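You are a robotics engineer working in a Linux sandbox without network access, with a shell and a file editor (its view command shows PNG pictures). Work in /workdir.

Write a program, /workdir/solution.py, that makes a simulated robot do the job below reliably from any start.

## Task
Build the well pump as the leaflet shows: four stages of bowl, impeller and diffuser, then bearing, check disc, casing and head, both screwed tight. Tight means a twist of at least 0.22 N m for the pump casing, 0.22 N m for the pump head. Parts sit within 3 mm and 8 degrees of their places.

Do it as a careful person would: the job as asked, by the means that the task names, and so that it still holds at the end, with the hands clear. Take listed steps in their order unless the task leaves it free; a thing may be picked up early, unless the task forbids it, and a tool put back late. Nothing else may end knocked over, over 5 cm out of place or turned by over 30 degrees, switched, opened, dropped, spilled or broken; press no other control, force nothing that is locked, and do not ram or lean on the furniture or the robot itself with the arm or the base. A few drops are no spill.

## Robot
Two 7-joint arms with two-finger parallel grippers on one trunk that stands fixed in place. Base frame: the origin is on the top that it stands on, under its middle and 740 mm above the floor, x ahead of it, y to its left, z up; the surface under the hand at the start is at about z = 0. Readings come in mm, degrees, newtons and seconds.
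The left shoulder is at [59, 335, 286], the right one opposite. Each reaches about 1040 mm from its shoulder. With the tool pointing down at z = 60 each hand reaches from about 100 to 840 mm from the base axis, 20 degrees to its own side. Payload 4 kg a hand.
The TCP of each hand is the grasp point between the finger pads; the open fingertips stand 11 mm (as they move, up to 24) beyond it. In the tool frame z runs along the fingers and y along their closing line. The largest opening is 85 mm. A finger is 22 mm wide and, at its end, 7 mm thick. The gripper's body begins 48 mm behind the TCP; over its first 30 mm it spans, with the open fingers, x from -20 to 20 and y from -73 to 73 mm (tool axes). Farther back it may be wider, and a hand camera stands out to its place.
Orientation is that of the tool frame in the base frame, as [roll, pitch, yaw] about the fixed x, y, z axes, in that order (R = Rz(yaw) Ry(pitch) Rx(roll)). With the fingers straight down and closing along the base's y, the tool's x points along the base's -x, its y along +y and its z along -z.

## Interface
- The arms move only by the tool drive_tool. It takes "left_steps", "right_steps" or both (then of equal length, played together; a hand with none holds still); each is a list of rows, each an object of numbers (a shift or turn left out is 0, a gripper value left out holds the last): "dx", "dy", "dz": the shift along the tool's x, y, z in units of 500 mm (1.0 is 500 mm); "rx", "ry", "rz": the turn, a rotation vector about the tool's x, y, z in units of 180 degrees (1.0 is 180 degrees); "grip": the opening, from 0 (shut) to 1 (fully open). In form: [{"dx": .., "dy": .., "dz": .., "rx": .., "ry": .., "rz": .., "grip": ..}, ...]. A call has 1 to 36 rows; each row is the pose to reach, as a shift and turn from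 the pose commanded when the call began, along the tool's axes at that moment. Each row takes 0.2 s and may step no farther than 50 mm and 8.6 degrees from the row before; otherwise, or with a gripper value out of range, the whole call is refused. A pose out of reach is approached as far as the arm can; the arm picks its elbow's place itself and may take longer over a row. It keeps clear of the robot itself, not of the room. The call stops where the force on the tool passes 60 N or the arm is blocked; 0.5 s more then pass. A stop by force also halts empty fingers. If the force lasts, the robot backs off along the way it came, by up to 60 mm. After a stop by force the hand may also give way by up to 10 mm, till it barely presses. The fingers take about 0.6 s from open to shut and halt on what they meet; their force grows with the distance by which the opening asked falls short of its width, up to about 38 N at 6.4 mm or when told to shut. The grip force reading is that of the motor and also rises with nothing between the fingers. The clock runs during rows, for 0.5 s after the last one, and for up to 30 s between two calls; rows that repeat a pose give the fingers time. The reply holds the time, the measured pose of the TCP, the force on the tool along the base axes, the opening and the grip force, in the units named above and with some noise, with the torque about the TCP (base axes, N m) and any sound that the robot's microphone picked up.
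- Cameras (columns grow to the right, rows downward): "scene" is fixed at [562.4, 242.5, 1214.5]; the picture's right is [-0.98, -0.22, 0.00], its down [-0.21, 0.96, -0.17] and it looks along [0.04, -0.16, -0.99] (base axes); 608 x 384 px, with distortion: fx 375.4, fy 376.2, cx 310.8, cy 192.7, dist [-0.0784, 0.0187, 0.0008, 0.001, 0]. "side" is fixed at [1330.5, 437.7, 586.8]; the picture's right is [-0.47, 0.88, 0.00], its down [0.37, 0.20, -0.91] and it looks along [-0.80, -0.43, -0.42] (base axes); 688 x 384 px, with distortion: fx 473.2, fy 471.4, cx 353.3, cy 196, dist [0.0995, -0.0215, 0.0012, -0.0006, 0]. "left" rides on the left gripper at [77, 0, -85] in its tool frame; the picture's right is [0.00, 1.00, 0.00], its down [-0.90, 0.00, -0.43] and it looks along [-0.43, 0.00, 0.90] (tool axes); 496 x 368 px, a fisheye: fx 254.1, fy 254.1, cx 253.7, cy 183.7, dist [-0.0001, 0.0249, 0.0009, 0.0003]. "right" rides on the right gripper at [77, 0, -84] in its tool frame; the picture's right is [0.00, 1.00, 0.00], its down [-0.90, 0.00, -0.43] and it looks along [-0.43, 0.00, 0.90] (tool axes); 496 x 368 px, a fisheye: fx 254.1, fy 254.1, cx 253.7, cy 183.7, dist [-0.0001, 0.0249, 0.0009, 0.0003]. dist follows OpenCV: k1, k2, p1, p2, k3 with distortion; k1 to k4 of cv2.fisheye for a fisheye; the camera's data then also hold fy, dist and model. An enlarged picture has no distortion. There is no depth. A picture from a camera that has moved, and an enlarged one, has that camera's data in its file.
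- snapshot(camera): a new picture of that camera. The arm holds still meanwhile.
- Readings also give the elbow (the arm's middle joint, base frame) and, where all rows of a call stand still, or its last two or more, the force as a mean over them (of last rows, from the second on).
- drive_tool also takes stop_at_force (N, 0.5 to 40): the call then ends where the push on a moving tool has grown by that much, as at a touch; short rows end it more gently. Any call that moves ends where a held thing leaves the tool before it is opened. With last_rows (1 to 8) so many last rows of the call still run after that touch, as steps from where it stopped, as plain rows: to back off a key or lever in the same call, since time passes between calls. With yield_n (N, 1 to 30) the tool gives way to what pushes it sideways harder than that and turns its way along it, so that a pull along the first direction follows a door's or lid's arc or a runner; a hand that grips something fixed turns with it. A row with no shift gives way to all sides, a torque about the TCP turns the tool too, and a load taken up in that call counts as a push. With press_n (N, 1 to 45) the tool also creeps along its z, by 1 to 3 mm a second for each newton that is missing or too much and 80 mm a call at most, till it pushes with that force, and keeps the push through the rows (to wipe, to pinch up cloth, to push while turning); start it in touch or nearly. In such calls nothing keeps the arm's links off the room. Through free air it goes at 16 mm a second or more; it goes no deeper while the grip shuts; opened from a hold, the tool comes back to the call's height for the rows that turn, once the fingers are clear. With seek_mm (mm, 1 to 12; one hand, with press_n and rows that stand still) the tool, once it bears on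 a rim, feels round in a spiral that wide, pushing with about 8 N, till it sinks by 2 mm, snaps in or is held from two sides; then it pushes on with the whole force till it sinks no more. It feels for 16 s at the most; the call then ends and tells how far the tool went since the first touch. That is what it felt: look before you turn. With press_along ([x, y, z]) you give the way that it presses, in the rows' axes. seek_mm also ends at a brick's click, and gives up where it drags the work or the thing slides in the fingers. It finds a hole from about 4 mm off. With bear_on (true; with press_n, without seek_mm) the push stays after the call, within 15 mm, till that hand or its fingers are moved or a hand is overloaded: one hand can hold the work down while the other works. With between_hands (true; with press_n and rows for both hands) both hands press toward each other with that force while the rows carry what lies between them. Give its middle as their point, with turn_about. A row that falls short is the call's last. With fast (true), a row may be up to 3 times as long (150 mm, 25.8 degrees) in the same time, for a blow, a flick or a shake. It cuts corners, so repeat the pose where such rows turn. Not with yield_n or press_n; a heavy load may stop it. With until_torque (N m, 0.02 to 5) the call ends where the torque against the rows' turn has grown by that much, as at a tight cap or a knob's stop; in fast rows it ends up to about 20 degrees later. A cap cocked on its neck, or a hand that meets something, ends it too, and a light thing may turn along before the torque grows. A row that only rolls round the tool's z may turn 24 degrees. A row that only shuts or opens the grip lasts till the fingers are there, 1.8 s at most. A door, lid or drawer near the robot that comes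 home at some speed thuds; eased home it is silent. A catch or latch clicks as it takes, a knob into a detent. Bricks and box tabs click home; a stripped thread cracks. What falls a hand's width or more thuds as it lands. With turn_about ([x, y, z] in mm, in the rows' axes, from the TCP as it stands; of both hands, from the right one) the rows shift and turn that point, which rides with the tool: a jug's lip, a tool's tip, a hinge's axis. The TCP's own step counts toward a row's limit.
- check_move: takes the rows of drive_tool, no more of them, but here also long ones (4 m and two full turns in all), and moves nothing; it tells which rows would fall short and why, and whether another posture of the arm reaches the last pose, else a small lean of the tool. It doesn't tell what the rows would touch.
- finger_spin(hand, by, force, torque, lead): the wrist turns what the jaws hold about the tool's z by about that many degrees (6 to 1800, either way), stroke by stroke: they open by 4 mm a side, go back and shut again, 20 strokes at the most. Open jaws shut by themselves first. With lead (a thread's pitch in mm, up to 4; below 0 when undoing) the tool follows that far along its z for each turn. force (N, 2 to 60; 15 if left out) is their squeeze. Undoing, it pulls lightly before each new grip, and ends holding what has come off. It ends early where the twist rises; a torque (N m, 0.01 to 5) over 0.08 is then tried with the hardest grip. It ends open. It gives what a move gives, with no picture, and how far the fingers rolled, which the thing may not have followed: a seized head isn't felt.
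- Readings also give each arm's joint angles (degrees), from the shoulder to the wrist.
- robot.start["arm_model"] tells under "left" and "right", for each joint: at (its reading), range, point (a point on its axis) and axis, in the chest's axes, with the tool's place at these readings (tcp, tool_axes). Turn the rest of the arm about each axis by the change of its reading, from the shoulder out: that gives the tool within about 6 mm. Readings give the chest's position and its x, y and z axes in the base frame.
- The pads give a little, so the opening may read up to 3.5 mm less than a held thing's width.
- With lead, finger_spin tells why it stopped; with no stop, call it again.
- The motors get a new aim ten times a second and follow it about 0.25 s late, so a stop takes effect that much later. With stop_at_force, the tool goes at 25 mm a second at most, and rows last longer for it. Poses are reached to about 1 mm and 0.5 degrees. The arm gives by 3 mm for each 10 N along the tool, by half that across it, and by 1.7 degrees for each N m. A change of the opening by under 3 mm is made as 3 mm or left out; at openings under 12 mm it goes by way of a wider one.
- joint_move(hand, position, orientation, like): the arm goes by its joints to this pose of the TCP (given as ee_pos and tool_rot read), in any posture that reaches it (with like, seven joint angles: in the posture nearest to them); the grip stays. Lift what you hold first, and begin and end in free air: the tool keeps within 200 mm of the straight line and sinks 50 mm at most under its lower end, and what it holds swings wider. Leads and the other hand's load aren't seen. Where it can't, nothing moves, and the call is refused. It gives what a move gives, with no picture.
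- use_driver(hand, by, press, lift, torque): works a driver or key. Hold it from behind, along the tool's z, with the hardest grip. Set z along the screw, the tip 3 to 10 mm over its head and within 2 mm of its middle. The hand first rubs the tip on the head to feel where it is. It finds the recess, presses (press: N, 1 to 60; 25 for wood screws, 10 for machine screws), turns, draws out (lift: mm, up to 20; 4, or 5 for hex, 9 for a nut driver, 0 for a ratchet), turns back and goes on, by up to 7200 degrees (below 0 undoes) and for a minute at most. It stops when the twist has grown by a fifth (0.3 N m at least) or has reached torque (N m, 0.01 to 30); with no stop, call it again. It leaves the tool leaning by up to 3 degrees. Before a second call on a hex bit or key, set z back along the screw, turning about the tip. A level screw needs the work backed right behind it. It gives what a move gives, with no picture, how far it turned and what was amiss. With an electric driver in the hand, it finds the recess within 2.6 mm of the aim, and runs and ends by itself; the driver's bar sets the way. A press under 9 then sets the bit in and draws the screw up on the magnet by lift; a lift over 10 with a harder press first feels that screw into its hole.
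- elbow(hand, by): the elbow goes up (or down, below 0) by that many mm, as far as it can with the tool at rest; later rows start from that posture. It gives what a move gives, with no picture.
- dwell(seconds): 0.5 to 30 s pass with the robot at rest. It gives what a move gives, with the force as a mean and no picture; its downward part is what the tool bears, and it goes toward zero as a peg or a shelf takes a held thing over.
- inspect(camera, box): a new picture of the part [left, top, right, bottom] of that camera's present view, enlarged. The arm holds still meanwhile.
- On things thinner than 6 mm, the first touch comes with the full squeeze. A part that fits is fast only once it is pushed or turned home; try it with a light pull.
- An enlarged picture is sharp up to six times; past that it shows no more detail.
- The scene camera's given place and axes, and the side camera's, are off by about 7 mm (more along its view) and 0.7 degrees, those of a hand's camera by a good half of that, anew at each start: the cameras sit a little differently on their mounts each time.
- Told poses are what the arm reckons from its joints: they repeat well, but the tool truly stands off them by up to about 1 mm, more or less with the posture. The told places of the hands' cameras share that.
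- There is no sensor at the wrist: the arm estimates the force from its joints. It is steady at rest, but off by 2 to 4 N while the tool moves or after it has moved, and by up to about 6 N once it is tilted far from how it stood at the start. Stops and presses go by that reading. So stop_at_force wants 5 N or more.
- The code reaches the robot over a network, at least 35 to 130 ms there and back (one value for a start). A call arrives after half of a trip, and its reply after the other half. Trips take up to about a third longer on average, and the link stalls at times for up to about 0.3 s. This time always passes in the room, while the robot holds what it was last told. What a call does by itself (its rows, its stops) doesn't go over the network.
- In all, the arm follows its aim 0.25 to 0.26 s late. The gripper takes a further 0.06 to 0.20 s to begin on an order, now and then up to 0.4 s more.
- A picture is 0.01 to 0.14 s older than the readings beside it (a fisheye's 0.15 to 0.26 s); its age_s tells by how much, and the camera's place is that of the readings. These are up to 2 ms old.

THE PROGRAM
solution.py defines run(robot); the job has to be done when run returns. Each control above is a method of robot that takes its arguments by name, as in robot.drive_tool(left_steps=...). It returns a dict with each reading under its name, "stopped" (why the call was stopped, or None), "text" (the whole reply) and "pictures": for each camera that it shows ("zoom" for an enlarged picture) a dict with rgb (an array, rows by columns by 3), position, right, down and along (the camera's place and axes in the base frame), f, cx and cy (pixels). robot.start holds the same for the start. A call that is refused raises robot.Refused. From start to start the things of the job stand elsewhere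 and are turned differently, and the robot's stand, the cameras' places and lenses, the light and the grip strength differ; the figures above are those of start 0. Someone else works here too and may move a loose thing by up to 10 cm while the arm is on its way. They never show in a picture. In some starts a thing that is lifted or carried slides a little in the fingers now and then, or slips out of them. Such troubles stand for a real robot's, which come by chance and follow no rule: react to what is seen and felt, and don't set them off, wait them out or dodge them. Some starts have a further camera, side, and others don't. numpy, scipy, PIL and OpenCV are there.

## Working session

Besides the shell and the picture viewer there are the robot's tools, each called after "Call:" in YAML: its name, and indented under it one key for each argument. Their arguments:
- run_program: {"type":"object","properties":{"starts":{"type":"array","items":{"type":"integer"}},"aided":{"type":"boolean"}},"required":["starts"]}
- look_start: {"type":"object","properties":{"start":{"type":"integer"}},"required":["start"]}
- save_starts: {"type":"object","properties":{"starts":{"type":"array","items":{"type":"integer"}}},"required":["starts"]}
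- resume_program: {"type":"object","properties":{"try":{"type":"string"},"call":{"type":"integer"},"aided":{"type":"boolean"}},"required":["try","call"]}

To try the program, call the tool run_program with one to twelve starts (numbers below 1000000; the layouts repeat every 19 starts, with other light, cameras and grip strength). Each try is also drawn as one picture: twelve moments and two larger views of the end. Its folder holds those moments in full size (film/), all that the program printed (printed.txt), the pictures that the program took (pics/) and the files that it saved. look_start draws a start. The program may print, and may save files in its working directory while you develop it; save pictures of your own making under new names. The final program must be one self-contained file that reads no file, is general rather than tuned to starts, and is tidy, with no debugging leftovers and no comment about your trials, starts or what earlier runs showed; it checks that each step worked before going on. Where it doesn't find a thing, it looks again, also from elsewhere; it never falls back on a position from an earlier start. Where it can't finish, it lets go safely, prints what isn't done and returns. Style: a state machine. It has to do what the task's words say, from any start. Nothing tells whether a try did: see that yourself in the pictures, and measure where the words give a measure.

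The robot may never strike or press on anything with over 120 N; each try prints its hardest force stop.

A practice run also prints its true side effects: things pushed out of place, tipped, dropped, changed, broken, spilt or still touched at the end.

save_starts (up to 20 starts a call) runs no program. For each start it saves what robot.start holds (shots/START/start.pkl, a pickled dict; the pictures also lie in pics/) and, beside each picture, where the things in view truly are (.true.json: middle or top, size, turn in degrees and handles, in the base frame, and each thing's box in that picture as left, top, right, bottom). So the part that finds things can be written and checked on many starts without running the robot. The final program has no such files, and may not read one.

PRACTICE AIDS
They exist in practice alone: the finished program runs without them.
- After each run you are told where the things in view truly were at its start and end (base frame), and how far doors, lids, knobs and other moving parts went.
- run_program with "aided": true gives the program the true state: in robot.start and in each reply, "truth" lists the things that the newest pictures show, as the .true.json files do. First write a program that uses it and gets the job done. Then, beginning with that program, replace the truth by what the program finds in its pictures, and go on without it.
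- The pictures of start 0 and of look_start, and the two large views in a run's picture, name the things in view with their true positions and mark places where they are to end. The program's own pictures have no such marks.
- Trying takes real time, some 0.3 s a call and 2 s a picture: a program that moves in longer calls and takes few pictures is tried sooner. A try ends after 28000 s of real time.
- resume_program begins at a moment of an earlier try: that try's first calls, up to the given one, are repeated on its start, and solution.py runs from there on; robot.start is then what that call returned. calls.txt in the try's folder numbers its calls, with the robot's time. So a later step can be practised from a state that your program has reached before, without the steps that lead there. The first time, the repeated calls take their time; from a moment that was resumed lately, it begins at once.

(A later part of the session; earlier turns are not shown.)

Call:
run_program:
  starts: [10,11,12,13,14,15,16,17,18]

```text
start 10: the program ran to its end; ended at 32 s after 24 calls; force stops 0; side effects: none; picture: runs/018_start10/film.png
truly, at the start (base frame, mm): pump bowl middle [406.0, 292.0, 7.0], turned 124.0 degrees; pump impeller middle [292.0, 151.0, 12.0], turned -126.0 degrees; pump diffuser middle [183.0, 132.0, 7.0], turned 162.0 degrees; pump bowl middle [494.0, 175.0, 7.0], turned -99.0 degrees; pump impeller middle [196.0, -365.0, 12.0], turned 131.0 degrees; pump diffuser middle [231.0, -86.0, 7.0], turned 78.0 degrees; pump bowl middle [475.0, -8.0, 7.0], turned 93.0 degrees; pump impeller middle [338.0, -122.0, 12.0], turned -100.0 degrees; pump diffuser middle [183.0, 264.0, 7.0], turned -111.0 degrees; pump bowl middle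 [316.0, 267.0, 7.0], turned -90.0 degrees; pump impeller middle [496.0, -177.0, 12.0], turned -154.0 degrees; pump diffuser middle [447.0, 98.0, 7.0], turned -69.0 degrees; top bearing middle [590.0, -185.0, 9.0], turned -142.0 degrees; check disc middle [308.0, -313.0, 13.0], turned 19.0 degrees; pump casing middle [412.0, -334.0, 28.0], turned -50.0 degrees; pump head middle [373.0, -462.0, 20.0], turned 33.0 degrees
truly, at the end (base frame, mm): pump bowl middle [406.0, 292.0, 7.0], turned 124.0 degrees; pump impeller middle [292.0, 151.0, 12.0], turned -126.0 degrees; pump diffuser middle [183.0, 132.0, 7.0], turned 162.0 degrees; pump bowl middle [494.0, 175.0, 7.0], turned -99.0 degrees; pump impeller middle [196.0, -365.0, 12.0], turned 131.0 degrees; pump diffuser middle [231.0, -86.0, 7.0], turned 78.0 degrees; pump bowl middle [475.0, -8.0, 7.0], turned 93.0 degrees; pump impeller middle [338.0, -122.0, 12.0], turned -100.0 degrees; pump diffuser middle [183.0, 264.0, 7.0], turned -111.0 degrees; pump bowl middle [316.0, 267.0, 7.0], turned -90.0 degrees; pump impeller middle [496.0, -177.0, 12.0], turned -154.0 degrees; pump diffuser middle [447.0, 98.0, 7.0], turned -69.0 degrees; top bearing middle [590.0, -185.0, 9.0], turned -142.0 degrees; check disc middle [308.0, -313.0, 13.0], turned 19.0 degrees; pump casing middle [412.0, -334.0, 28.0], turned -50.0 degrees; pump head middle [373.0, -462.0, 20.0], turned 33.0 degrees

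start 11: the program ran to its end; ended at 29 s after 24 calls; force stops 0; side effects: none; picture: runs/018_start11/film.png
truly, at the start (base frame, mm): pump bowl middle [185.0, -96.0, 7.0], turned 10.0 degrees; pump impeller middle [362.0, -123.0, 12.0], turned -172.0 degrees; pump diffuser middle [75.0, 199.0, 7.0], turned 13.0 degrees; pump bowl middle [170.0, 73.0, 7.0], turned -24.0 degrees; pump impeller middle [395.0, -428.0, 12.0], turned 22.0 degrees; pump diffuser middle [293.0, 251.0, 7.0], turned 169.0 degrees; pump bowl middle [375.0, 30.0, 7.0], turned 110.0 degrees; pump impeller middle [278.0, -161.0, 12.0], turned -159.0 degrees; pump diffuser middle [415.0, 188.0, 7.0], turned 11.0 degrees; pump bowl middle [336.0, 154.0, 7.0], turned -160.0 degrees; pump impeller middle [110.0, -100.0, 12.0], turned -108.0 degrees; pump diffuser middle [466.0, 295.0, 7.0], turned -6.0 degrees; top bearing middle [220.0, -396.0, 9.0], turned -30.0 degrees; check disc middle [387.0, -55.0, 13.0], turned -53.0 degrees; pump casing middle [505.0, -320.0, 28.0], turned 30.0 degrees; pump head middle [451.0, -186.0, 20.0], turned 115.0 degrees
truly, at the end (base frame, mm): pump bowl middle [185.0, -96.0, 7.0], turned 10.0 degrees; pump impeller middle [362.0, -123.0, 12.0], turned -172.0 degrees; pump diffuser middle [75.0, 199.0, 7.0], turned 13.0 degrees; pump bowl middle [170.0, 73.0, 7.0], turned -24.0 degrees; pump impeller middle [395.0, -428.0, 12.0], turned 22.0 degrees; pump diffuser middle [293.0, 251.0, 7.0], turned 169.0 degrees; pump bowl middle [375.0, 30.0, 7.0], turned 110.0 degrees; pump impeller middle [278.0, -161.0, 12.0], turned -159.0 degrees; pump diffuser middle [415.0, 188.0, 7.0], turned 11.0 degrees; pump bowl middle [336.0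, 154.0, 7.0], turned -160.0 degrees; pump impeller middle [110.0, -100.0, 12.0], turned -108.0 degrees; pump diffuser middle [466.0, 295.0, 7.0], turned -6.0 degrees; top bearing middle [220.0, -396.0, 9.0], turned -30.0 degrees; check disc middle [387.0, -55.0, 13.0], turned -53.0 degrees; pump casing middle [505.0, -320.0, 28.0], turned 30.0 degrees; pump head middle [451.0, -186.0, 20.0], turned 115.0 degrees

start 12: the program ran to its end; ended at 30 s after 24 calls; force stops 0; side effects: none; picture: runs/018_start12/film.png
truly, at the start (base frame, mm): pump bowl middle [265.0, 385.0, 7.0], turned 154.0 degrees; pump impeller middle [293.0, -142.0, 12.0], turned 177.0 degrees; pump diffuser middle [512.0, 274.0, 7.0], turned 30.0 degrees; pump bowl middle [462.0, 382.0, 7.0], turned 157.0 degrees; pump impeller middle [284.0, -52.0, 12.0], turned -28.0 degrees; pump diffuser middle [226.0, 241.0, 7.0], turned -19.0 degrees; pump bowl middle [469.0, 162.0, 7.0], turned -152.0 degrees; pump impeller middle [333.0, -314.0, 12.0], turned 141.0 degrees; pump diffuser middle [540.0, 18.0, 7.0], turned 49.0 degrees; pump bowl middle [318.0, 200.0, 7.0], turned 33.0 degrees; pump impeller middle [236.0, 58.0, 12.0], turned -116.0 degrees; pump diffuser middle [416.0, 279.0, 7.0], turned -113.0 degrees; top bearing middle [155.0, -275.0, 9.0], turned -158.0 degrees; check disc middle [507.0, -72.0, 13.0], turned 89.0 degrees; pump casing middle [452.0, 37.0, 28.0], turned 77.0 degrees; pump head middle [434.0, -166.0, 20.0], turned 56.0 degrees
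truly, at the end (base frame, mm): pump bowl middle [265.0, 385.0, 7.0], turned 154.0 degrees; pump impeller middle [293.0, -142.0, 12.0], turned 177.0 degrees; pump diffuser middle [512.0, 274.0, 7.0], turned 30.0 degrees; pump bowl middle [462.0, 382.0, 7.0], turned 157.0 degrees; pump impeller middle [284.0, -52.0, 12.0], turned -28.0 degrees; pump diffuser middle [226.0, 241.0, 7.0], turned -19.0 degrees; pump bowl middle [469.0, 162.0, 7.0], turned -152.0 degrees; pump impeller middle [333.0, -314.0, 12.0], turned 141.0 degrees; pump diffuser middle [540.0, 18.0, 7.0], turned 49.0 degrees; pump bowl middle [318.0, 200.0, 7.0], turned 33.0 degrees; pump impeller middle [236.0, 58.0, 12.0], turned -116.0 degrees; pump diffuser middle [416.0, 279.0, 7.0], turned -113.0 degrees; top bearing middle [155.0, -275.0, 9.0], turned -158.0 degrees; check disc middle [507.0, -72.0, 13.0], turned 89.0 degrees; pump casing middle [452.0, 37.0, 28.0], turned 77.0 degrees; pump head middle [434.0, -166.0, 20.0], turned 56.0 degrees

start 13: the program ran to its end; ended at 32 s after 24 calls; force stops 0; side effects: none; picture: runs/018_start13/film.png
truly, at the start (base frame, mm): pump bowl middle [243.0, 355.0, 7.0], turned 73.0 degrees; pump impeller middle [224.0, 51.0, 12.0], turned 4.0 degrees; pump diffuser middle [299.0, 91.0, 7.0], turned 81.0 degrees; pump bowl middle [390.0, 99.0, 7.0], turned -137.0 degrees; pump impeller middle [218.0, -113.0, 12.0], turned -28.0 degrees; pump diffuser middle [509.0, 39.0, 7.0], turned -15.0 degrees; pump bowl middle [265.0, 208.0, 7.0], turned -118.0 degrees; pump impeller middle [376.0, -402.0, 12.0], turned -134.0 degrees; pump diffuser middle [369.0, 251.0, 7.0], turned -46.0 degrees; pump bowl middle [491.0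, -41.0, 7.0], turned -79.0 degrees; pump impeller middle [236.0, -335.0, 12.0], turned 102.0 degrees; pump diffuser middle [480.0, 155.0, 7.0], turned -13.0 degrees; top bearing middle [459.0, -434.0, 9.0], turned 22.0 degrees; check disc middle [291.0, -148.0, 13.0], turned -39.0 degrees; pump casing middle [599.0, -231.0, 28.0], turned -112.0 degrees; pump head middle [434.0, -154.0, 20.0], turned -120.0 degrees
truly, at the end (base frame, mm): pump bowl middle [243.0, 355.0, 7.0], turned 73.0 degrees; pump impeller middle [224.0, 51.0, 12.0], turned 4.0 degrees; pump diffuser middle [299.0, 91.0, 7.0], turned 81.0 degrees; pump bowl middle [390.0, 99.0, 7.0], turned -137.0 degrees; pump impeller middle [218.0, -113.0, 12.0], turned -28.0 degrees; pump diffuser middle [509.0, 39.0, 7.0], turned -15.0 degrees; pump bowl middle [265.0, 208.0, 7.0], turned -118.0 degrees; pump impeller middle [376.0, -402.0, 12.0], turned -134.0 degrees; pump diffuser middle [369.0, 251.0, 7.0], turned -46.0 degrees; pump bowl middle [491.0, -41.0, 7.0], turned -79.0 degrees; pump impeller middle [236.0, -335.0, 12.0], turned 102.0 degrees; pump diffuser middle [480.0, 155.0, 7.0], turned -13.0 degrees; top bearing middle [459.0, -434.0, 9.0], turned 22.0 degrees; check disc middle [291.0, -148.0, 13.0], turned -39.0 degrees; pump casing middle [599.0, -231.0, 28.0], turned -112.0 degrees; pump head middle [434.0, -154.0, 20.0], turned -120.0 degrees

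start 14: the program ran to its end; ended at 29 s after 24 calls; force stops 0; side effects: none; picture: runs/018_start14/film.png
truly, at the start (base frame, mm): pump bowl middle [458.0, -75.0, 7.0], turned -30.0 degrees; pump impeller middle [272.0, -149.0, 12.0], turned -95.0 degrees; pump diffuser middle [174.0, 180.0, 7.0], turned 150.0 degrees; pump bowl middle [471.0, 212.0, 7.0], turned 65.0 degrees; pump impeller middle [183.0, -110.0, 12.0], turned -55.0 degrees; pump diffuser middle [495.0, 323.0, 7.0], turned -18.0 degrees; pump bowl middle [644.0, -82.0, 7.0], turned 65.0 degrees; pump impeller middle [346.0, -210.0, 12.0], turned -131.0 degrees; pump diffuser middle [494.0, 32.0, 7.0], turned 155.0 degrees; pump bowl middle [336.0, 292.0, 7.0], turned 180.0 degrees; pump impeller middle [522.0, -197.0, 12.0], turned 158.0 degrees; pump diffuser middle [385.0, 95.0, 7.0], turned 67.0 degrees; top bearing middle [371.0, -309.0, 9.0], turned -145.0 degrees; check disc middle [232.0, 39.0, 13.0], turned 101.0 degrees; pump casing middle [581.0, -306.0, 28.0], turned -31.0 degrees; pump head middle [194.0, -383.0, 20.0], turned 26.0 degrees
truly, at the end (base frame, mm): pump bowl middle [458.0, -75.0, 7.0], turned -30.0 degrees; pump impeller middle [272.0, -149.0, 12.0], turned -95.0 degrees; pump diffuser middle [174.0, 180.0, 7.0], turned 150.0 degrees; pump bowl middle [471.0, 212.0, 7.0], turned 65.0 degrees; pump impeller middle [183.0, -110.0, 12.0], turned -55.0 degrees; pump diffuser middle [495.0, 323.0, 7.0], turned -18.0 degrees; pump bowl middle [644.0, -82.0, 7.0], turned 65.0 degrees; pump impeller middle [346.0, -210.0, 12.0], turned -131.0 degrees; pump diffuser middle [494.0, 32.0, 7.0], turned 155.0 degrees; pump bowl middle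 [336.0, 292.0, 7.0], turned 180.0 degrees; pump impeller middle [522.0, -197.0, 12.0], turned 158.0 degrees; pump diffuser middle [385.0, 95.0, 7.0], turned 67.0 degrees; top bearing middle [371.0, -309.0, 9.0], turned -145.0 degrees; check disc middle [232.0, 39.0, 13.0], turned 101.0 degrees; pump casing middle [581.0, -306.0, 28.0], turned -31.0 degrees; pump head middle [194.0, -383.0, 20.0], turned 26.0 degrees

start 15: the program ran to its end; ended at 29 s after 24 calls; force stops 0; side effects: none; picture: runs/018_start15/film.png
truly, at the start (base frame, mm): pump bowl middle [333.0, 286.0, 7.0], turned -30.0 degrees; pump impeller middle [373.0, -117.0, 12.0], turned 0.0 degrees; pump diffuser middle [327.0, 431.0, 7.0], turned 74.0 degrees; pump bowl middle [224.0, 223.0, 7.0], turned -154.0 degrees; pump impeller middle [164.0, 136.0, 12.0], turned -102.0 degrees; pump diffuser middle [353.0, 549.0, 7.0], turned 103.0 degrees; pump bowl middle [475.0, 85.0, 7.0], turned -173.0 degrees; pump impeller middle [454.0, -34.0, 12.0], turned 70.0 degrees; pump diffuser middle [150.0, 437.0, 7.0], turned 44.0 degrees; pump bowl middle [431.0, 211.0, 7.0], turned -102.0 degrees; pump impeller middle [630.0, 81.0, 12.0], turned 104.0 degrees; pump diffuser middle [472.0, 398.0, 7.0], turned -114.0 degrees; top bearing middle [175.0, -137.0, 9.0], turned 151.0 degrees; check disc middle [210.0, 16.0, 13.0], turned 156.0 degrees; pump casing middle [317.0, -11.0, 28.0], turned 140.0 degrees; pump head middle [449.0, -126.0, 20.0], turned 28.0 degrees
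truly, at the end (base frame, mm): pump bowl middle [333.0, 286.0, 7.0], turned -30.0 degrees; pump impeller middle [373.0, -117.0, 12.0], turned 0.0 degrees; pump diffuser middle [327.0, 431.0, 7.0], turned 74.0 degrees; pump bowl middle [224.0, 223.0, 7.0], turned -154.0 degrees; pump impeller middle [164.0, 136.0, 12.0], turned -102.0 degrees; pump diffuser middle [353.0, 549.0, 7.0], turned 103.0 degrees; pump bowl middle [475.0, 85.0, 7.0], turned -173.0 degrees; pump impeller middle [454.0, -34.0, 12.0], turned 70.0 degrees; pump diffuser middle [150.0, 437.0, 7.0], turned 44.0 degrees; pump bowl middle [431.0, 211.0, 7.0], turned -102.0 degrees; pump impeller middle [630.0, 81.0, 12.0], turned 104.0 degrees; pump diffuser middle [472.0, 398.0, 7.0], turned -114.0 degrees; top bearing middle [175.0, -137.0, 9.0], turned 151.0 degrees; check disc middle [210.0, 16.0, 13.0], turned 156.0 degrees; pump casing middle [317.0, -11.0, 28.0], turned 140.0 degrees; pump head middle [449.0, -126.0, 20.0], turned 28.0 degrees

start 16: the program ran to its end; ended at 28 s after 24 calls; force stops 0; side effects: none; picture: runs/018_start16/film.png
truly, at the start (base frame, mm): pump bowl middle [460.0, 141.0, 7.0], turned 165.0 degrees; pump impeller middle [470.0, -189.0, 12.0], turned 34.0 degrees; pump diffuser middle [716.0, 39.0, 7.0], turned 155.0 degrees; pump bowl middle [945.0, -33.0, 7.0], turned 103.0 degrees; pump impeller middle [259.0, 140.0, 12.0], turned 118.0 degrees; pump diffuser middle [811.0, 159.0, 7.0], turned 90.0 degrees; pump bowl middle [860.0, -160.0, 7.0], turned 30.0 degrees; pump impeller middle [595.0, 48.0, 12.0], turned 141.0 degrees; pump diffuser middle [720.0, -141.0, 7.0], turned 144.0 degrees; pump bowl middle [615.0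, -51.0, 7.0], turned -61.0 degrees; pump impeller middle [510.0, -107.0, 12.0], turned 166.0 degrees; pump diffuser middle [611.0, 179.0, 7.0], turned -131.0 degrees; top bearing middle [360.0, 236.0, 9.0], turned 83.0 degrees; check disc middle [405.0, -296.0, 13.0], turned 99.0 degrees; pump casing middle [281.0, -96.0, 28.0], turned 7.0 degrees; pump head middle [84.0, 192.0, 20.0], turned 13.0 degrees
truly, at the end (base frame, mm): pump bowl middle [460.0, 141.0, 7.0], turned 165.0 degrees; pump impeller middle [470.0, -189.0, 12.0], turned 34.0 degrees; pump diffuser middle [716.0, 39.0, 7.0], turned 155.0 degrees; pump bowl middle [945.0, -33.0, 7.0], turned 103.0 degrees; pump impeller middle [259.0, 140.0, 12.0], turned 118.0 degrees; pump diffuser middle [811.0, 159.0, 7.0], turned 90.0 degrees; pump bowl middle [860.0, -160.0, 7.0], turned 30.0 degrees; pump impeller middle [595.0, 48.0, 12.0], turned 141.0 degrees; pump diffuser middle [720.0, -141.0, 7.0], turned 144.0 degrees; pump bowl middle [615.0, -51.0, 7.0], turned -61.0 degrees; pump impeller middle [510.0, -107.0, 12.0], turned 166.0 degrees; pump diffuser middle [611.0, 179.0, 7.0], turned -131.0 degrees; top bearing middle [360.0, 236.0, 9.0], turned 83.0 degrees; check disc middle [405.0, -296.0, 13.0], turned 99.0 degrees; pump casing middle [281.0, -96.0, 28.0], turned 7.0 degrees; pump head middle [84.0, 192.0, 20.0], turned 13.0 degrees

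start 17: the program ran to its end; ended at 30 s after 24 calls; force stops 0; side effects: none; picture: runs/018_start17/film.png
truly, at the start (base frame, mm): pump bowl middle [602.0, 66.0, 7.0], turned -23.0 degrees; pump impeller middle [131.0, -68.0, 12.0], turned 30.0 degrees; pump diffuser middle [657.0, -9.0, 7.0], turned -91.0 degrees; pump bowl middle [415.0, -130.0, 7.0], turned -162.0 degrees; pump impeller middle [56.0, 87.0, 12.0], turned -179.0 degrees; pump diffuser middle [796.0, 13.0, 7.0], turned 52.0 degrees; pump bowl middle [684.0, 204.0, 7.0], turned 52.0 degrees; pump impeller middle [289.0, -79.0, 12.0], turned 178.0 degrees; pump diffuser middle [637.0, -113.0, 7.0], turned -1.0 degrees; pump bowl middle [890.0, -107.0, 7.0], turned -49.0 degrees; pump impeller middle [329.0, -250.0, 12.0], turned 60.0 degrees; pump diffuser middle [790.0, -187.0, 7.0], turned 168.0 degrees; top bearing middle [458.0, 121.0, 9.0], turned 168.0 degrees; check disc middle [381.0, 136.0, 13.0], turned -154.0 degrees; pump casing middle [182.0, -191.0, 28.0], turned 85.0 degrees; pump head middle [192.0, 145.0, 20.0], turned -117.0 degrees
truly, at the end (base frame, mm): pump bowl middle [602.0, 66.0, 7.0], turned -23.0 degrees; pump impeller middle [131.0, -68.0, 12.0], turned 30.0 degrees; pump diffuser middle [657.0, -9.0, 7.0], turned -91.0 degrees; pump bowl middle [415.0, -130.0, 7.0], turned -162.0 degrees; pump impeller middle [56.0, 87.0, 12.0], turned -179.0 degrees; pump diffuser middle [796.0, 13.0, 7.0], turned 52.0 degrees; pump bowl middle [684.0, 204.0, 7.0], turned 52.0 degrees; pump impeller middle [289.0, -79.0, 12.0], turned 178.0 degrees; pump diffuser middle [637.0, -113.0, 7.0], turned -1.0 degrees; pump bowl middle [890.0,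 -107.0, 7.0], turned -49.0 degrees; pump impeller middle [329.0, -250.0, 12.0], turned 60.0 degrees; pump diffuser middle [790.0, -187.0, 7.0], turned 168.0 degrees; top bearing middle [458.0, 121.0, 9.0], turned 168.0 degrees; check disc middle [381.0, 136.0, 13.0], turned -154.0 degrees; pump casing middle [182.0, -191.0, 28.0], turned 85.0 degrees; pump head middle [192.0, 145.0, 20.0], turned -117.0 degrees

start 18: the program ran to its end; ended at 31 s after 24 calls; force stops 0; side effects: none; picture: runs/018_start18/film.png
truly, at the start (base frame, mm): pump bowl middle [146.0, 71.0, 7.0], turned 78.0 degrees; pump impeller middle [461.0, -189.0, 12.0], turned -71.0 degrees; pump diffuser middle [211.0, -42.0, 7.0], turned 136.0 degrees; pump bowl middle [532.0, 90.0, 7.0], turned 66.0 degrees; pump impeller middle [196.0, -476.0, 12.0], turned 62.0 degrees; pump diffuser middle [424.0, 119.0, 7.0], turned -163.0 degrees; pump bowl middle [126.0, 215.0, 7.0], turned 117.0 degrees; pump impeller middle [326.0, -235.0, 12.0], turned 7.0 degrees; pump diffuser middle [506.0, -2.0, 7.0], turned 7.0 degrees; pump bowl middle [375.0, 391.0, 7.0], turned 152.0 degrees; pump impeller middle [167.0, -154.0, 12.0], turned -9.0 degrees; pump diffuser middle [501.0, 243.0, 7.0], turned -108.0 degrees; top bearing middle [467.0, -324.0, 9.0], turned -82.0 degrees; check disc middle [518.0, -256.0, 13.0], turned -170.0 degrees; pump casing middle [223.0, -349.0, 28.0], turned 120.0 degrees; pump head middle [442.0, -460.0, 20.0], turned -72.0 degrees
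truly, at the end (base frame, mm): pump bowl middle [146.0, 71.0, 7.0], turned 78.0 degrees; pump impeller middle [461.0, -189.0, 12.0], turned -71.0 degrees; pump diffuser middle [211.0, -42.0, 7.0], turned 136.0 degrees; pump bowl middle [532.0, 90.0, 7.0], turned 66.0 degrees; pump impeller middle [196.0, -476.0, 12.0], turned 62.0 degrees; pump diffuser middle [424.0, 119.0, 7.0], turned -163.0 degrees; pump bowl middle [126.0, 215.0, 7.0], turned 117.0 degrees; pump impeller middle [326.0, -235.0, 12.0], turned 7.0 degrees; pump diffuser middle [506.0, -2.0, 7.0], turned 7.0 degrees; pump bowl middle [375.0, 391.0, 7.0], turned 152.0 degrees; pump impeller middle [167.0, -154.0, 12.0], turned -9.0 degrees; pump diffuser middle [501.0, 243.0, 7.0], turned -108.0 degrees; top bearing middle [467.0, -324.0, 9.0], turned -82.0 degrees; check disc middle [518.0, -256.0, 13.0], turned -170.0 degrees; pump casing middle [223.0, -349.0, 28.0], turned 120.0 degrees; pump head middle [442.0, -460.0, 20.0], turned -72.0 degrees
```

```bash
cd /workdir; ls dev tmp runs | head -150; cat dev/p1_geom.py dev/p2_view.py
```

```text
dev:
base.py
d1.py
d2.py
e1.py
e10.py
e2.py
e3.py
e4.py
e5.py
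e6.py
e7.py
e8.py
e9.py
p1_geom.py
p2_view.py
p3_arm.py
p4_room.py

runs:
002_start0
003_start0
004_start0
005_start0
006_start0
007_start0
008_start0
009_start0
010_start0
011_start0
012_start0
013_start0
014_start0
015_start0
016_start0
017_start0
017_start1
017_start2
017_start3
017_start4
017_start5
017_start6
017_start7
017_start8
017_start9
018_start10
018_start11
018_start12
018_start13
018_start14
018_start15
018_start16
018_start17
018_start18

tmp:
_m.py
a.png
b.png
ba.py
cat.py
lib.py
m0.png
m9.png
mL.npy
maps.py
meas.py
mk.py
mont.py
t1.py
t2.py
t3.py
t4.py
t5.py
tab.py
"""Builds the well pump: four stages, bearing, check disc, casing and head.

The hands work leaning, with their cameras on the upper side.  The shaft then
passes beside the palm, so each part is carried right down to its seat, and the
camera looks straight down on what is held.  Lengths are in mm, angles in degrees.
"""
from dataclasses import dataclass, field, replace

import cv2
import numpy as np
from scipy.ndimage import gaussian_filter1d
from scipy.optimize import least_squares
from scipy.spatial.transform import Rotation

UP = np.array([0.0, 0.0, 1.0])


# ---------------------------------------------------------------- geometry

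def norm(v):
    return float(np.linalg.norm(v))


def wrap(angle, period=360.0):
    return (angle + period / 2) % period - period / 2


def heading(angle):
    """The level unit vector(s) at these bearings."""
    a = np.radians(angle)
    return np.stack([np.cos(a), np.sin(a), np.zeros_like(a)], -1)


def bearing(v):
    return float(np.degrees(np.arctan2(v[1], v[0])))


def at_height(p, z):
    return np.array([p[0], p[1], z], float)


def turn(vector):
    """The rotation matrix of a rotation vector."""
    return Rotation.from_rotvec(vector, degrees=True).as_matrix()


def turn_of(matrix):
    return Rotation.from_matrix(matrix).as_rotvec(degrees=True)


def tool_axes(az, lean):
    """Tool axes with the fingers leaning toward bearing az and the camera on that side."""
    forward, side = heading(az), heading(az - 90.0)
    c, s = np.cos(np.radians(lean)), np.sin(np.radians(lean))
    return np.column_stack([c * forward + s * UP, side, s * forward - c * UP])


@dataclass(frozen=True)
class Pose:
    """A place of the TCP; az is not wrapped, so it also tells which way the wrist is wound."""
    p: np.ndarray
    az: float
    lean: float

    @property
    def axes(self):
        return tool_axes(self.az, self.lean)

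    def shifted(self, by):
        return replace(self, p=self.p + by)

    def raised_to(self, z):
        return replace(self, p=at_height(self.p, z))

    def steps_to(self, goal, step=45.0, angle=8.0):
        """Evenly spaced poses after this one, up to the goal."""
        swing = np.hypot(goal.az - self.az, goal.lean - self.lean)
        count = int(max(1, np.ceil(norm(goal.p - self.p) / step), np.ceil(swing / angle)))
        return [Pose(self.p + (goal.p - self.p) * t, self.az + (goal.az - self.az) * t,
                     self.lean + (goal.lean - self.lean) * t)
                for t in np.arange(1, count + 1) / count]


def finger_tip(gap):
    """How far the fingertips stand beyond the TCP at this opening."""
    return np.sqrt(57.0 ** 2 - (gap / 2 - 5.5) ** 2) - 32.3


class Chain:
    """The kinematics of one arm."""

    def __init__(self, start, side):
        model = start["arm_model"][side]
        chest, origin = np.array(start["chest axes"], float).T, np.array(start["chest position"], float)
        self.zero, self.range = np.array(model["at"]), np.array(model["range"])
        self.points = np.array(model["point"]) @ chest.T + origin
        self.axes = np.array(model["axis"]) @ chest.T
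        self.axes /= np.linalg.norm(self.axes, axis=1, keepdims=True)
        self.skew = np.cross(np.eye(3)[None], self.axes[:, None])
        self.skew2 = self.skew @ self.skew
        self.tcp, self.tool = chest @ model["tcp"] + origin, chest @ np.array(model["tool_axes"]).T
        self.shoulder = at_height(self.points[0], self.points[1, 2])

    def forward(self, q):
        """The TCP, the tool's axes, and a point on each joint with that joint's axis."""
        a = np.radians(q - self.zero)[:, None, None]
        turns = np.eye(3) + np.sin(a) * self.skew + (1 - np.cos(a)) * self.skew2
        r, t = np.eye(3), np.zeros(3)
        points, axes = np.empty((7, 3)), np.empty((7, 3))
        for i in range(7):
            points[i], axes[i] = r @ self.points[i] + t, r @ self.axes[i]
            r = r @ turns[i]
            t = points[i] - r @ self.points[i]
        return r @ self.tcp + t, r @ self.tool, points, axes

    def follow(self, q, pose):
        """The joints after a short step to the pose, with the least joint motion; None if it fails."""
        goal = pose.axes
        for _ in range(5):
            tcp, tool, points, axes = self.forward(q)
            error = np.concatenate([(pose.p - tcp) / 300, np.cross(tool.T, goal.T).sum(0) / 2])
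            if norm(error) < 0.006:
                return q
            jacobian = np.vstack([np.cross(axes, tcp - points).T / 300, axes.T])
            q = q + np.degrees(jacobian.T @ np.linalg.solve(jacobian @ jacobian.T + 1e-4 * np.eye(6), error))
        return None

    def slack(self, q):
        """The least distance of a joint from its end; an elbow near straight counts as at its end."""
        return min((q - self.range[:, 0]).min(), (self.range[:, 1] - q).min(), q[3] - 12.0)

    def body(self, q, gap):
        """Balls [x, y, z, radius] that cover the pads (first six), the hand, the wrist and the links."""
        tcp, tool, points, _ = self.forward(q)
        tip, y = finger_tip(gap), gap / 2
        half = [(6, y + 3.5, tip - 5, 6), (-6, y + 3.5, tip - 5, 6), (0, y + 6, tip - 22, 11),
                (0, y + 14, tip - 45, 16), (0, y / 2 + 32, -46, 17), (0, 52, -68, 22), (0, 18, -70, 23),
                (45, 22, -155, 32)]
        hand = np.array([(x, s * y, z, r) for x, y, z, r in half for s in (1, -1)]
                        + [(82, 0, -96, 22), (0, 0, -112, 42), (0, 0, -155, 46), (0, 0, -205, 46),
                           (0, 0, -255, 48), (0, 0, -309, 55)])
        hand[:, :3] = hand[:, :3] @ tool.T + tcp
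        links = np.vstack([np.linspace(points[5], points[3], 6)[1:], np.linspace(points[3], self.shoulder, 7)[1:]])
        return np.vstack([hand, np.column_stack([links, [50, 50, 50, 55, 68, 55, 52, 52, 52, 55, 65]])])
# ---------------------------------------------------------------- pictures

@dataclass(frozen=True)
class View:
    """A picture with the place, the axes (right, down, along) and the lens of its camera."""
    rgb: np.ndarray
    p: np.ndarray
    axes: np.ndarray
    focal: np.ndarray
    middle: np.ndarray
    model: str
    dist: list

    @classmethod
    def of(cls, picture):
        u, _, vt = np.linalg.svd(np.array([picture[k] for k in ("right", "down", "along")], float))
        return cls(np.asarray(picture["rgb"], np.float32), np.array(picture["position"], float), u @ vt,
                   np.array([picture["f"], picture.get("fy", picture["f"])]),
                   np.array([picture["cx"], picture["cy"]]), picture.get("model"), picture.get("dist"))

    @property
    def size(self):
        return np.array(self.rgb.shape[1::-1])

    def corrected(self, mount):
        """The view from where the camera really sits; mount is its shift and turn in its own axes."""
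        return replace(self, p=self.p + self.axes.T @ mount[:3], axes=turn(mount[3:]) @ self.axes)

    def project(self, points):
        v = (points - self.p) @ self.axes.T
        if self.model == "fisheye":
            r = np.maximum(np.hypot(v[..., 0], v[..., 1]), 1e-9)
            t = np.arctan2(r, v[..., 2])
            xy = v[..., :2] * (t / r * np.polyval([*self.dist[3::-1], 1.0], t * t))[..., None]
        else:
            xy = v[..., :2] / np.maximum(v[..., 2:], 1e-3)
            if self.model:
                k1, k2, _, _, k3 = self.dist
                xy = xy * np.polyval([k3, k2, k1, 1.0], np.minimum((xy * xy).sum(-1, keepdims=True), 2.0))
        return xy * self.focal + self.middle

    def sample(self, points):
        """The colours at a grid of points, and which of the points the picture shows."""
        pixels = self.project(points).astype(np.float32)
        shown = ((pixels >= 1) & (pixels <= self.size - 2)).all(-1)
        return cv2.remap(self.rgb, np.clip(pixels, -9, 9999), None, cv2.INTER_LINEAR), shown

    def box_round(self, point, radius):
        """The square of the picture that holds a ball round the point."""
        half = min(max(radius / norm(point - self.p) * self.focal[0], 31), self.size[1] / 2 - 1)
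        middle = np.clip(self.project(point), half, self.size - 1 - half)
        return [int(v) for v in (*(middle - half), *(middle + half))]
```

```bash
cd /workdir; cat dev/p3_arm.py dev/p4_room.py; cat tmp/lib.py tmp/mk.py; cat dev/d2.py
```

```text
# ---------------------------------------------------------------- the arms

class Trouble(Exception):
    """A step did not go as intended; the job takes stock and goes on."""


class Arm:
    """One arm with its camera.  pose is what it was told; p, axes and q are what it reports."""

    def __init__(self, robot, side):
        self.robot, self.side, self.chain = robot, side, Chain(robot.start, side)
        self.read(robot.start)
        self.adopt()
        camera = View.of(robot.start["pictures"][side])
        self.camera = replace(camera, p=self.axes.T @ (camera.p - self.p), axes=camera.axes @ self.axes)
        self.mount = np.zeros(6)
        self.pump = None

    def read(self, reply):
        self.p = np.array(reply[self.side + "_ee_pos"], float)
        self.axes = Rotation.from_euler("xyz", reply[self.side + "_tool_rot"], degrees=True).as_matrix()
        self.q = np.array(reply[self.side + "_joint angles"], float)
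        self.force = np.array(reply[self.side + "_ft_force"], float)
        self.gap = reply[self.side + "_finger_gap"]
        return reply

    def adopt(self):
        """Takes the reported pose as the one that was told."""
        self.pose = self.pose_of(self.p, self.axes)

    def pose_of(self, p, axes):
        radial = self.radial(p)
        return Pose(p, radial + wrap(bearing(axes[:, 1]) + 90 - radial),
                    float(np.degrees(np.arctan2(axes[2, 0], -axes[2, 2]))))

    def radial(self, p):
        return bearing(p - self.chain.shoulder)

    def send(self, origin, axes, poses, gap=None, **options):
        """One call of rows that lead from the given frame to the poses."""
        rows = []
        for pose in poses:
            numbers = [*(axes.T @ (pose.p - origin) / 500), *(turn_of(axes.T @ pose.axes) / 180)]
            row = dict(zip(("dx", "dy", "dz", "rx", "ry", "rz"), map(float, numbers)))
            rows.append(row if gap is None else dict(row, grip=float(min(gap / 85, 1))))
        return self.read(self.robot.drive_tool(**{self.side + "_steps": rows}, **options))["stopped"]

    def move(self, *goals, step=45.0, gap=None, rest=1):
        """Goes through the goals on straight lines, with a short rest at each."""
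        poses, last = [], self.pose
        for goal in goals:
            poses += last.steps_to(goal, step) + [goal]
            last = goal
        poses += [last] * (rest - 1)
        for first in range(0, len(poses), 36):
            rows = poses[first:first + 36]
            stopped = self.send(self.pose.p, self.pose.axes, rows, gap)
            self.pose = rows[-1]
            if stopped or norm(self.p - self.pose.p) > 15 or norm(turn_of(self.axes.T @ self.pose.axes)) > 4:
                self.adopt()
                raise Trouble(stopped or f"the {self.side} hand fell short")

    def settle(self, tolerance=0.4):
        """Trims away what is left between the reported pose and the one that was told."""
        for _ in range(3):
            shift, swing = self.pose.p - self.p, turn_of(self.pose.axes @ self.axes.T)
            if norm(shift) < tolerance and norm(swing) < tolerance:
                return
            self.send(self.pose.p - 0.7 * shift, turn(-0.7 * swing) @ self.pose.axes, [self.pose])

    def feel(self, shift, force, step):
        """Goes by the shift until the push has grown by the force; tells whether it met something."""
        start, goal = self.pose, self.pose.shifted(shift)
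        poses = start.steps_to(goal, step)
        for first in range(0, len(poses), 36):
            rows = poses[first:first + 36]
            stopped = self.send(self.pose.p, self.pose.axes, rows, stop_at_force=force)
            if stopped and "as was asked" not in stopped:
                self.adopt()
                raise Trouble(stopped)
            if stopped:
                self.pose = start.shifted(shift * ((self.p - start.p) @ shift) / (shift @ shift))
                return True
            self.pose = rows[-1]
        return False

    def grip(self, gap):
        self.send(self.pose.p, self.pose.axes, [self.pose], gap)

    def take_posture(self, q):
        tcp, tool, _, _ = self.chain.forward(q)
        self.read(self.robot.joint_move(hand=self.side, position=tcp.tolist(), like=q.tolist(),
                                        orientation=Rotation.from_matrix(tool).as_euler("xyz", degrees=True).tolist()))
        self.adopt()

    def over(self, point, height, az, lean):
        """The pose that puts the camera at this height straight above the point."""
        return Pose(at_height(point, height) - tool_axes(az, lean) @ self.camera.corrected(self.mount).p, az, lean)

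    def look(self, point=None, radius=None):
        """A picture from the hand's camera; enlarged round the point if one is given."""
        if point is None:
            picture = self.robot.snapshot(camera=self.side)["pictures"][self.side]
        else:
            now = replace(self.camera, p=self.p + self.axes @ self.camera.p, axes=self.camera.axes @ self.axes.T)
            box = now.corrected(self.mount).box_round(point, radius)
            picture = self.robot.inspect(camera=self.side, box=box)["pictures"]["zoom"]
        return View.of(picture).corrected(self.mount)



# ---------------------------------------------------------------- the room

@dataclass
class Leaflet:
    """The leaflet: the middle of its lower edge and the level direction from there to the wall."""
    foot: np.ndarray
    back: np.ndarray

    def distance(self, points):
        """How far the points are from the leaflet and from the wall behind it."""
        v = points - self.foot
        depth, across = v @ self.back, np.abs(v @ np.cross(UP, self.back))
        slope = np.radians(LEAFLET_LEAN)
        card = np.max([v[:, 2] * np.sin(slope) - depth * np.cos(slope), across - LEAFLET_WIDTH / 2,
                       v[:, 2] - LEAFLET_HEIGHT * np.cos(slope), -depth], axis=0)
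        return np.minimum(card, WALL_BEHIND_LEAFLET - depth)


def upright(p, radius, height):
    """A cylinder [middle, axis, radius, half length] that stands on the table."""
    return np.concatenate([at_height(p, height / 2), UP, [radius, height / 2]])


def cylinder_distance(points, cylinders):
    """The distance of each point from the nearest cylinder."""
    v = points[:, None] - cylinders[:, :3]
    along = (v * cylinders[:, 3:6]).sum(-1)
    out = np.sqrt(np.maximum((v * v).sum(-1) - along ** 2, 0)) - cylinders[:, 6]
    beyond = np.abs(along) - cylinders[:, 7]
    outside = np.hypot(np.maximum(out, 0), np.maximum(beyond, 0))
    return (outside + np.minimum(np.maximum(out, beyond), 0)).min(1)


class Obstacles:
    """What one arm has to stay clear of."""

    def __init__(self, cylinders, leaflet, own_column, other_arm):
        self.cylinders, self.leaflet = np.array(cylinders), leaflet
        self.own_column, self.other_arm = own_column[None], other_arm

    def clearance(self, balls):
        """The room to spare round the arm, after the margin that each kind of obstacle gets."""
        middles, radii = balls[:, :3], balls[:, 3]
        spare = [cylinder_distance(middles, self.cylinders) - radii,
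                 (middles[:, 2] - radii)[6:] - 5,
                 cylinder_distance(middles[:24], self.own_column) - radii[:24] - 10,
                 (np.linalg.norm(middles[:, None] - self.other_arm[:, :3], axis=2)
                  - self.other_arm[:, 3]).min(1) - radii - 20]
        if self.leaflet:
            spare.append(self.leaflet.distance(middles) - radii - 12)
        return min(s.min() for s in spare)


def rehearse(chain, q, start, route, obstacles):
    """Runs a route of (pose, opening) in thought: the last joints and the least room, or None."""
    room, slack = np.inf, np.inf
    for goal, gap in route:
        for pose in start.steps_to(goal, 30.0, 8.0):
            q = chain.follow(q, pose)
            if q is None:
                return None
            room, slack = min(room, obstacles.clearance(chain.body(q, gap))), min(slack, chain.slack(q))
            if room < 0 or slack < 2:
                return None
        start = goal
    return q, room, slack
import sys,json,glob,pickle,importlib.util,numpy as np,cv2
np.set_printoptions(precision=1,suppress=True,linewidth=200)
def mod(*files):
    import types
    m=types.ModuleType('sol'); sys.modules['sol']=m
    src=''.join(open('/workdir/dev/'+f).read()+'\n\n' for f in files); open('/workdir/tmp/_m.py','w').write(src)
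    exec(compile(src,'/workdir/tmp/_m.py','exec'),m.__dict__); return m
def pic(f):
    f=f.replace('.png','').replace('.json',''); z=json.load(open(f+'.json')); z['rgb']=cv2.imread(f+'.png')[:,:,::-1]; return z
def pics(run,pat='*'): return sorted(f for f in glob.glob(f'/workdir/runs/{run}/pics/{pat}.png'))
def truth(s):
    th={}
    for f in glob.glob(f'/workdir/shots/{s%19}/pics/*.true.json'):
        for t in json.load(open(f))['things']: th[(t['name'],tuple(t['centre']))]=t
    return list(th.values())
def start(s): return pickle.load(open(f'/workdir/shots/{s%19}/start.pkl','rb'))
def sheet(ims,cols,out='/workdir/tmp/a.png',scale=1):
    h=max(i.shape[0] for i in ims); w=max(i.shape[1] for i in ims); rows=-(-len(ims)//cols); M=np.zeros((rows*h,cols*w,3),np.uint8)
    for k,i in enumerate(ims):
        i=np.clip(i,0,255).astype(np.uint8); i=i if i.ndim==3 else np.dstack([i]*3)
        M[k//cols*h:k//cols*h+i.shape[0],k%cols*w:k%cols*w+i.shape[1]]=i
    if scale!=1: M=cv2.resize(M,None,fx=scale,fy=scale,interpolation=cv2.INTER_AREA)
    cv2.imwrite(out,M[:,:,::-1])
import sys,glob
s=''.join(open(f).read().rstrip('\n')+'\n\n\n' for f in sys.argv[1:]).rstrip('\n')+'\n'
open('solution.py','w').write(s)
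PARKED=np.array([0,-30,0,122,0,63,0.])
def run(robot):
    np.set_printoptions(precision=1,suppress=True,linewidth=200)
    arms=[Arm(robot,s) for s in('left','right')]
    for a in arms: a.take_posture(PARKED)
    v=View.of(robot.snapshot(camera='scene')['pictures']['scene'])
    for x in (80,420,760):
        for y in (-330,330):
            c=np.array([[x+a*230,y+b*340,0] for a in(-1,1) for b in(-1,1)],float); px=v.project(c)
            lo=np.clip(px.min(0),0,v.size-1); hi=np.clip(px.max(0),0,v.size-1)
            if (hi-lo).min()>20: robot.inspect(camera='scene',box=[int(t) for t in(*lo,*hi)])
    for a in arms: a.look()
    X,Y=np.meshgrid(np.arange(200,540,2.),np.arange(-200,200,2.),indexing='ij'); G=np.stack([X,Y,0*X+8],-1)
    c,ok=v.sample(G); g=((c[...,1]>1.3*c[...,0])&(c[...,1]>c[...,2])&ok).astype(np.float32)
    k=cv2.blur(g,(61,61)); m=k>0.97*k.max(); P=at_height(G[m].mean(0),0)
    a=arms[0]; home=a.pose; r=a.radial(P)
    for az,h in ((r+20,400),(r+70,340),(r+20,340),(r-50,340)):
        a.move(a.over(P,h,az,35),rest=3); 
        if h>380: a.look()
        a.look(at_height(P,5),95); a.look(at_height(P,172),25)
        
```

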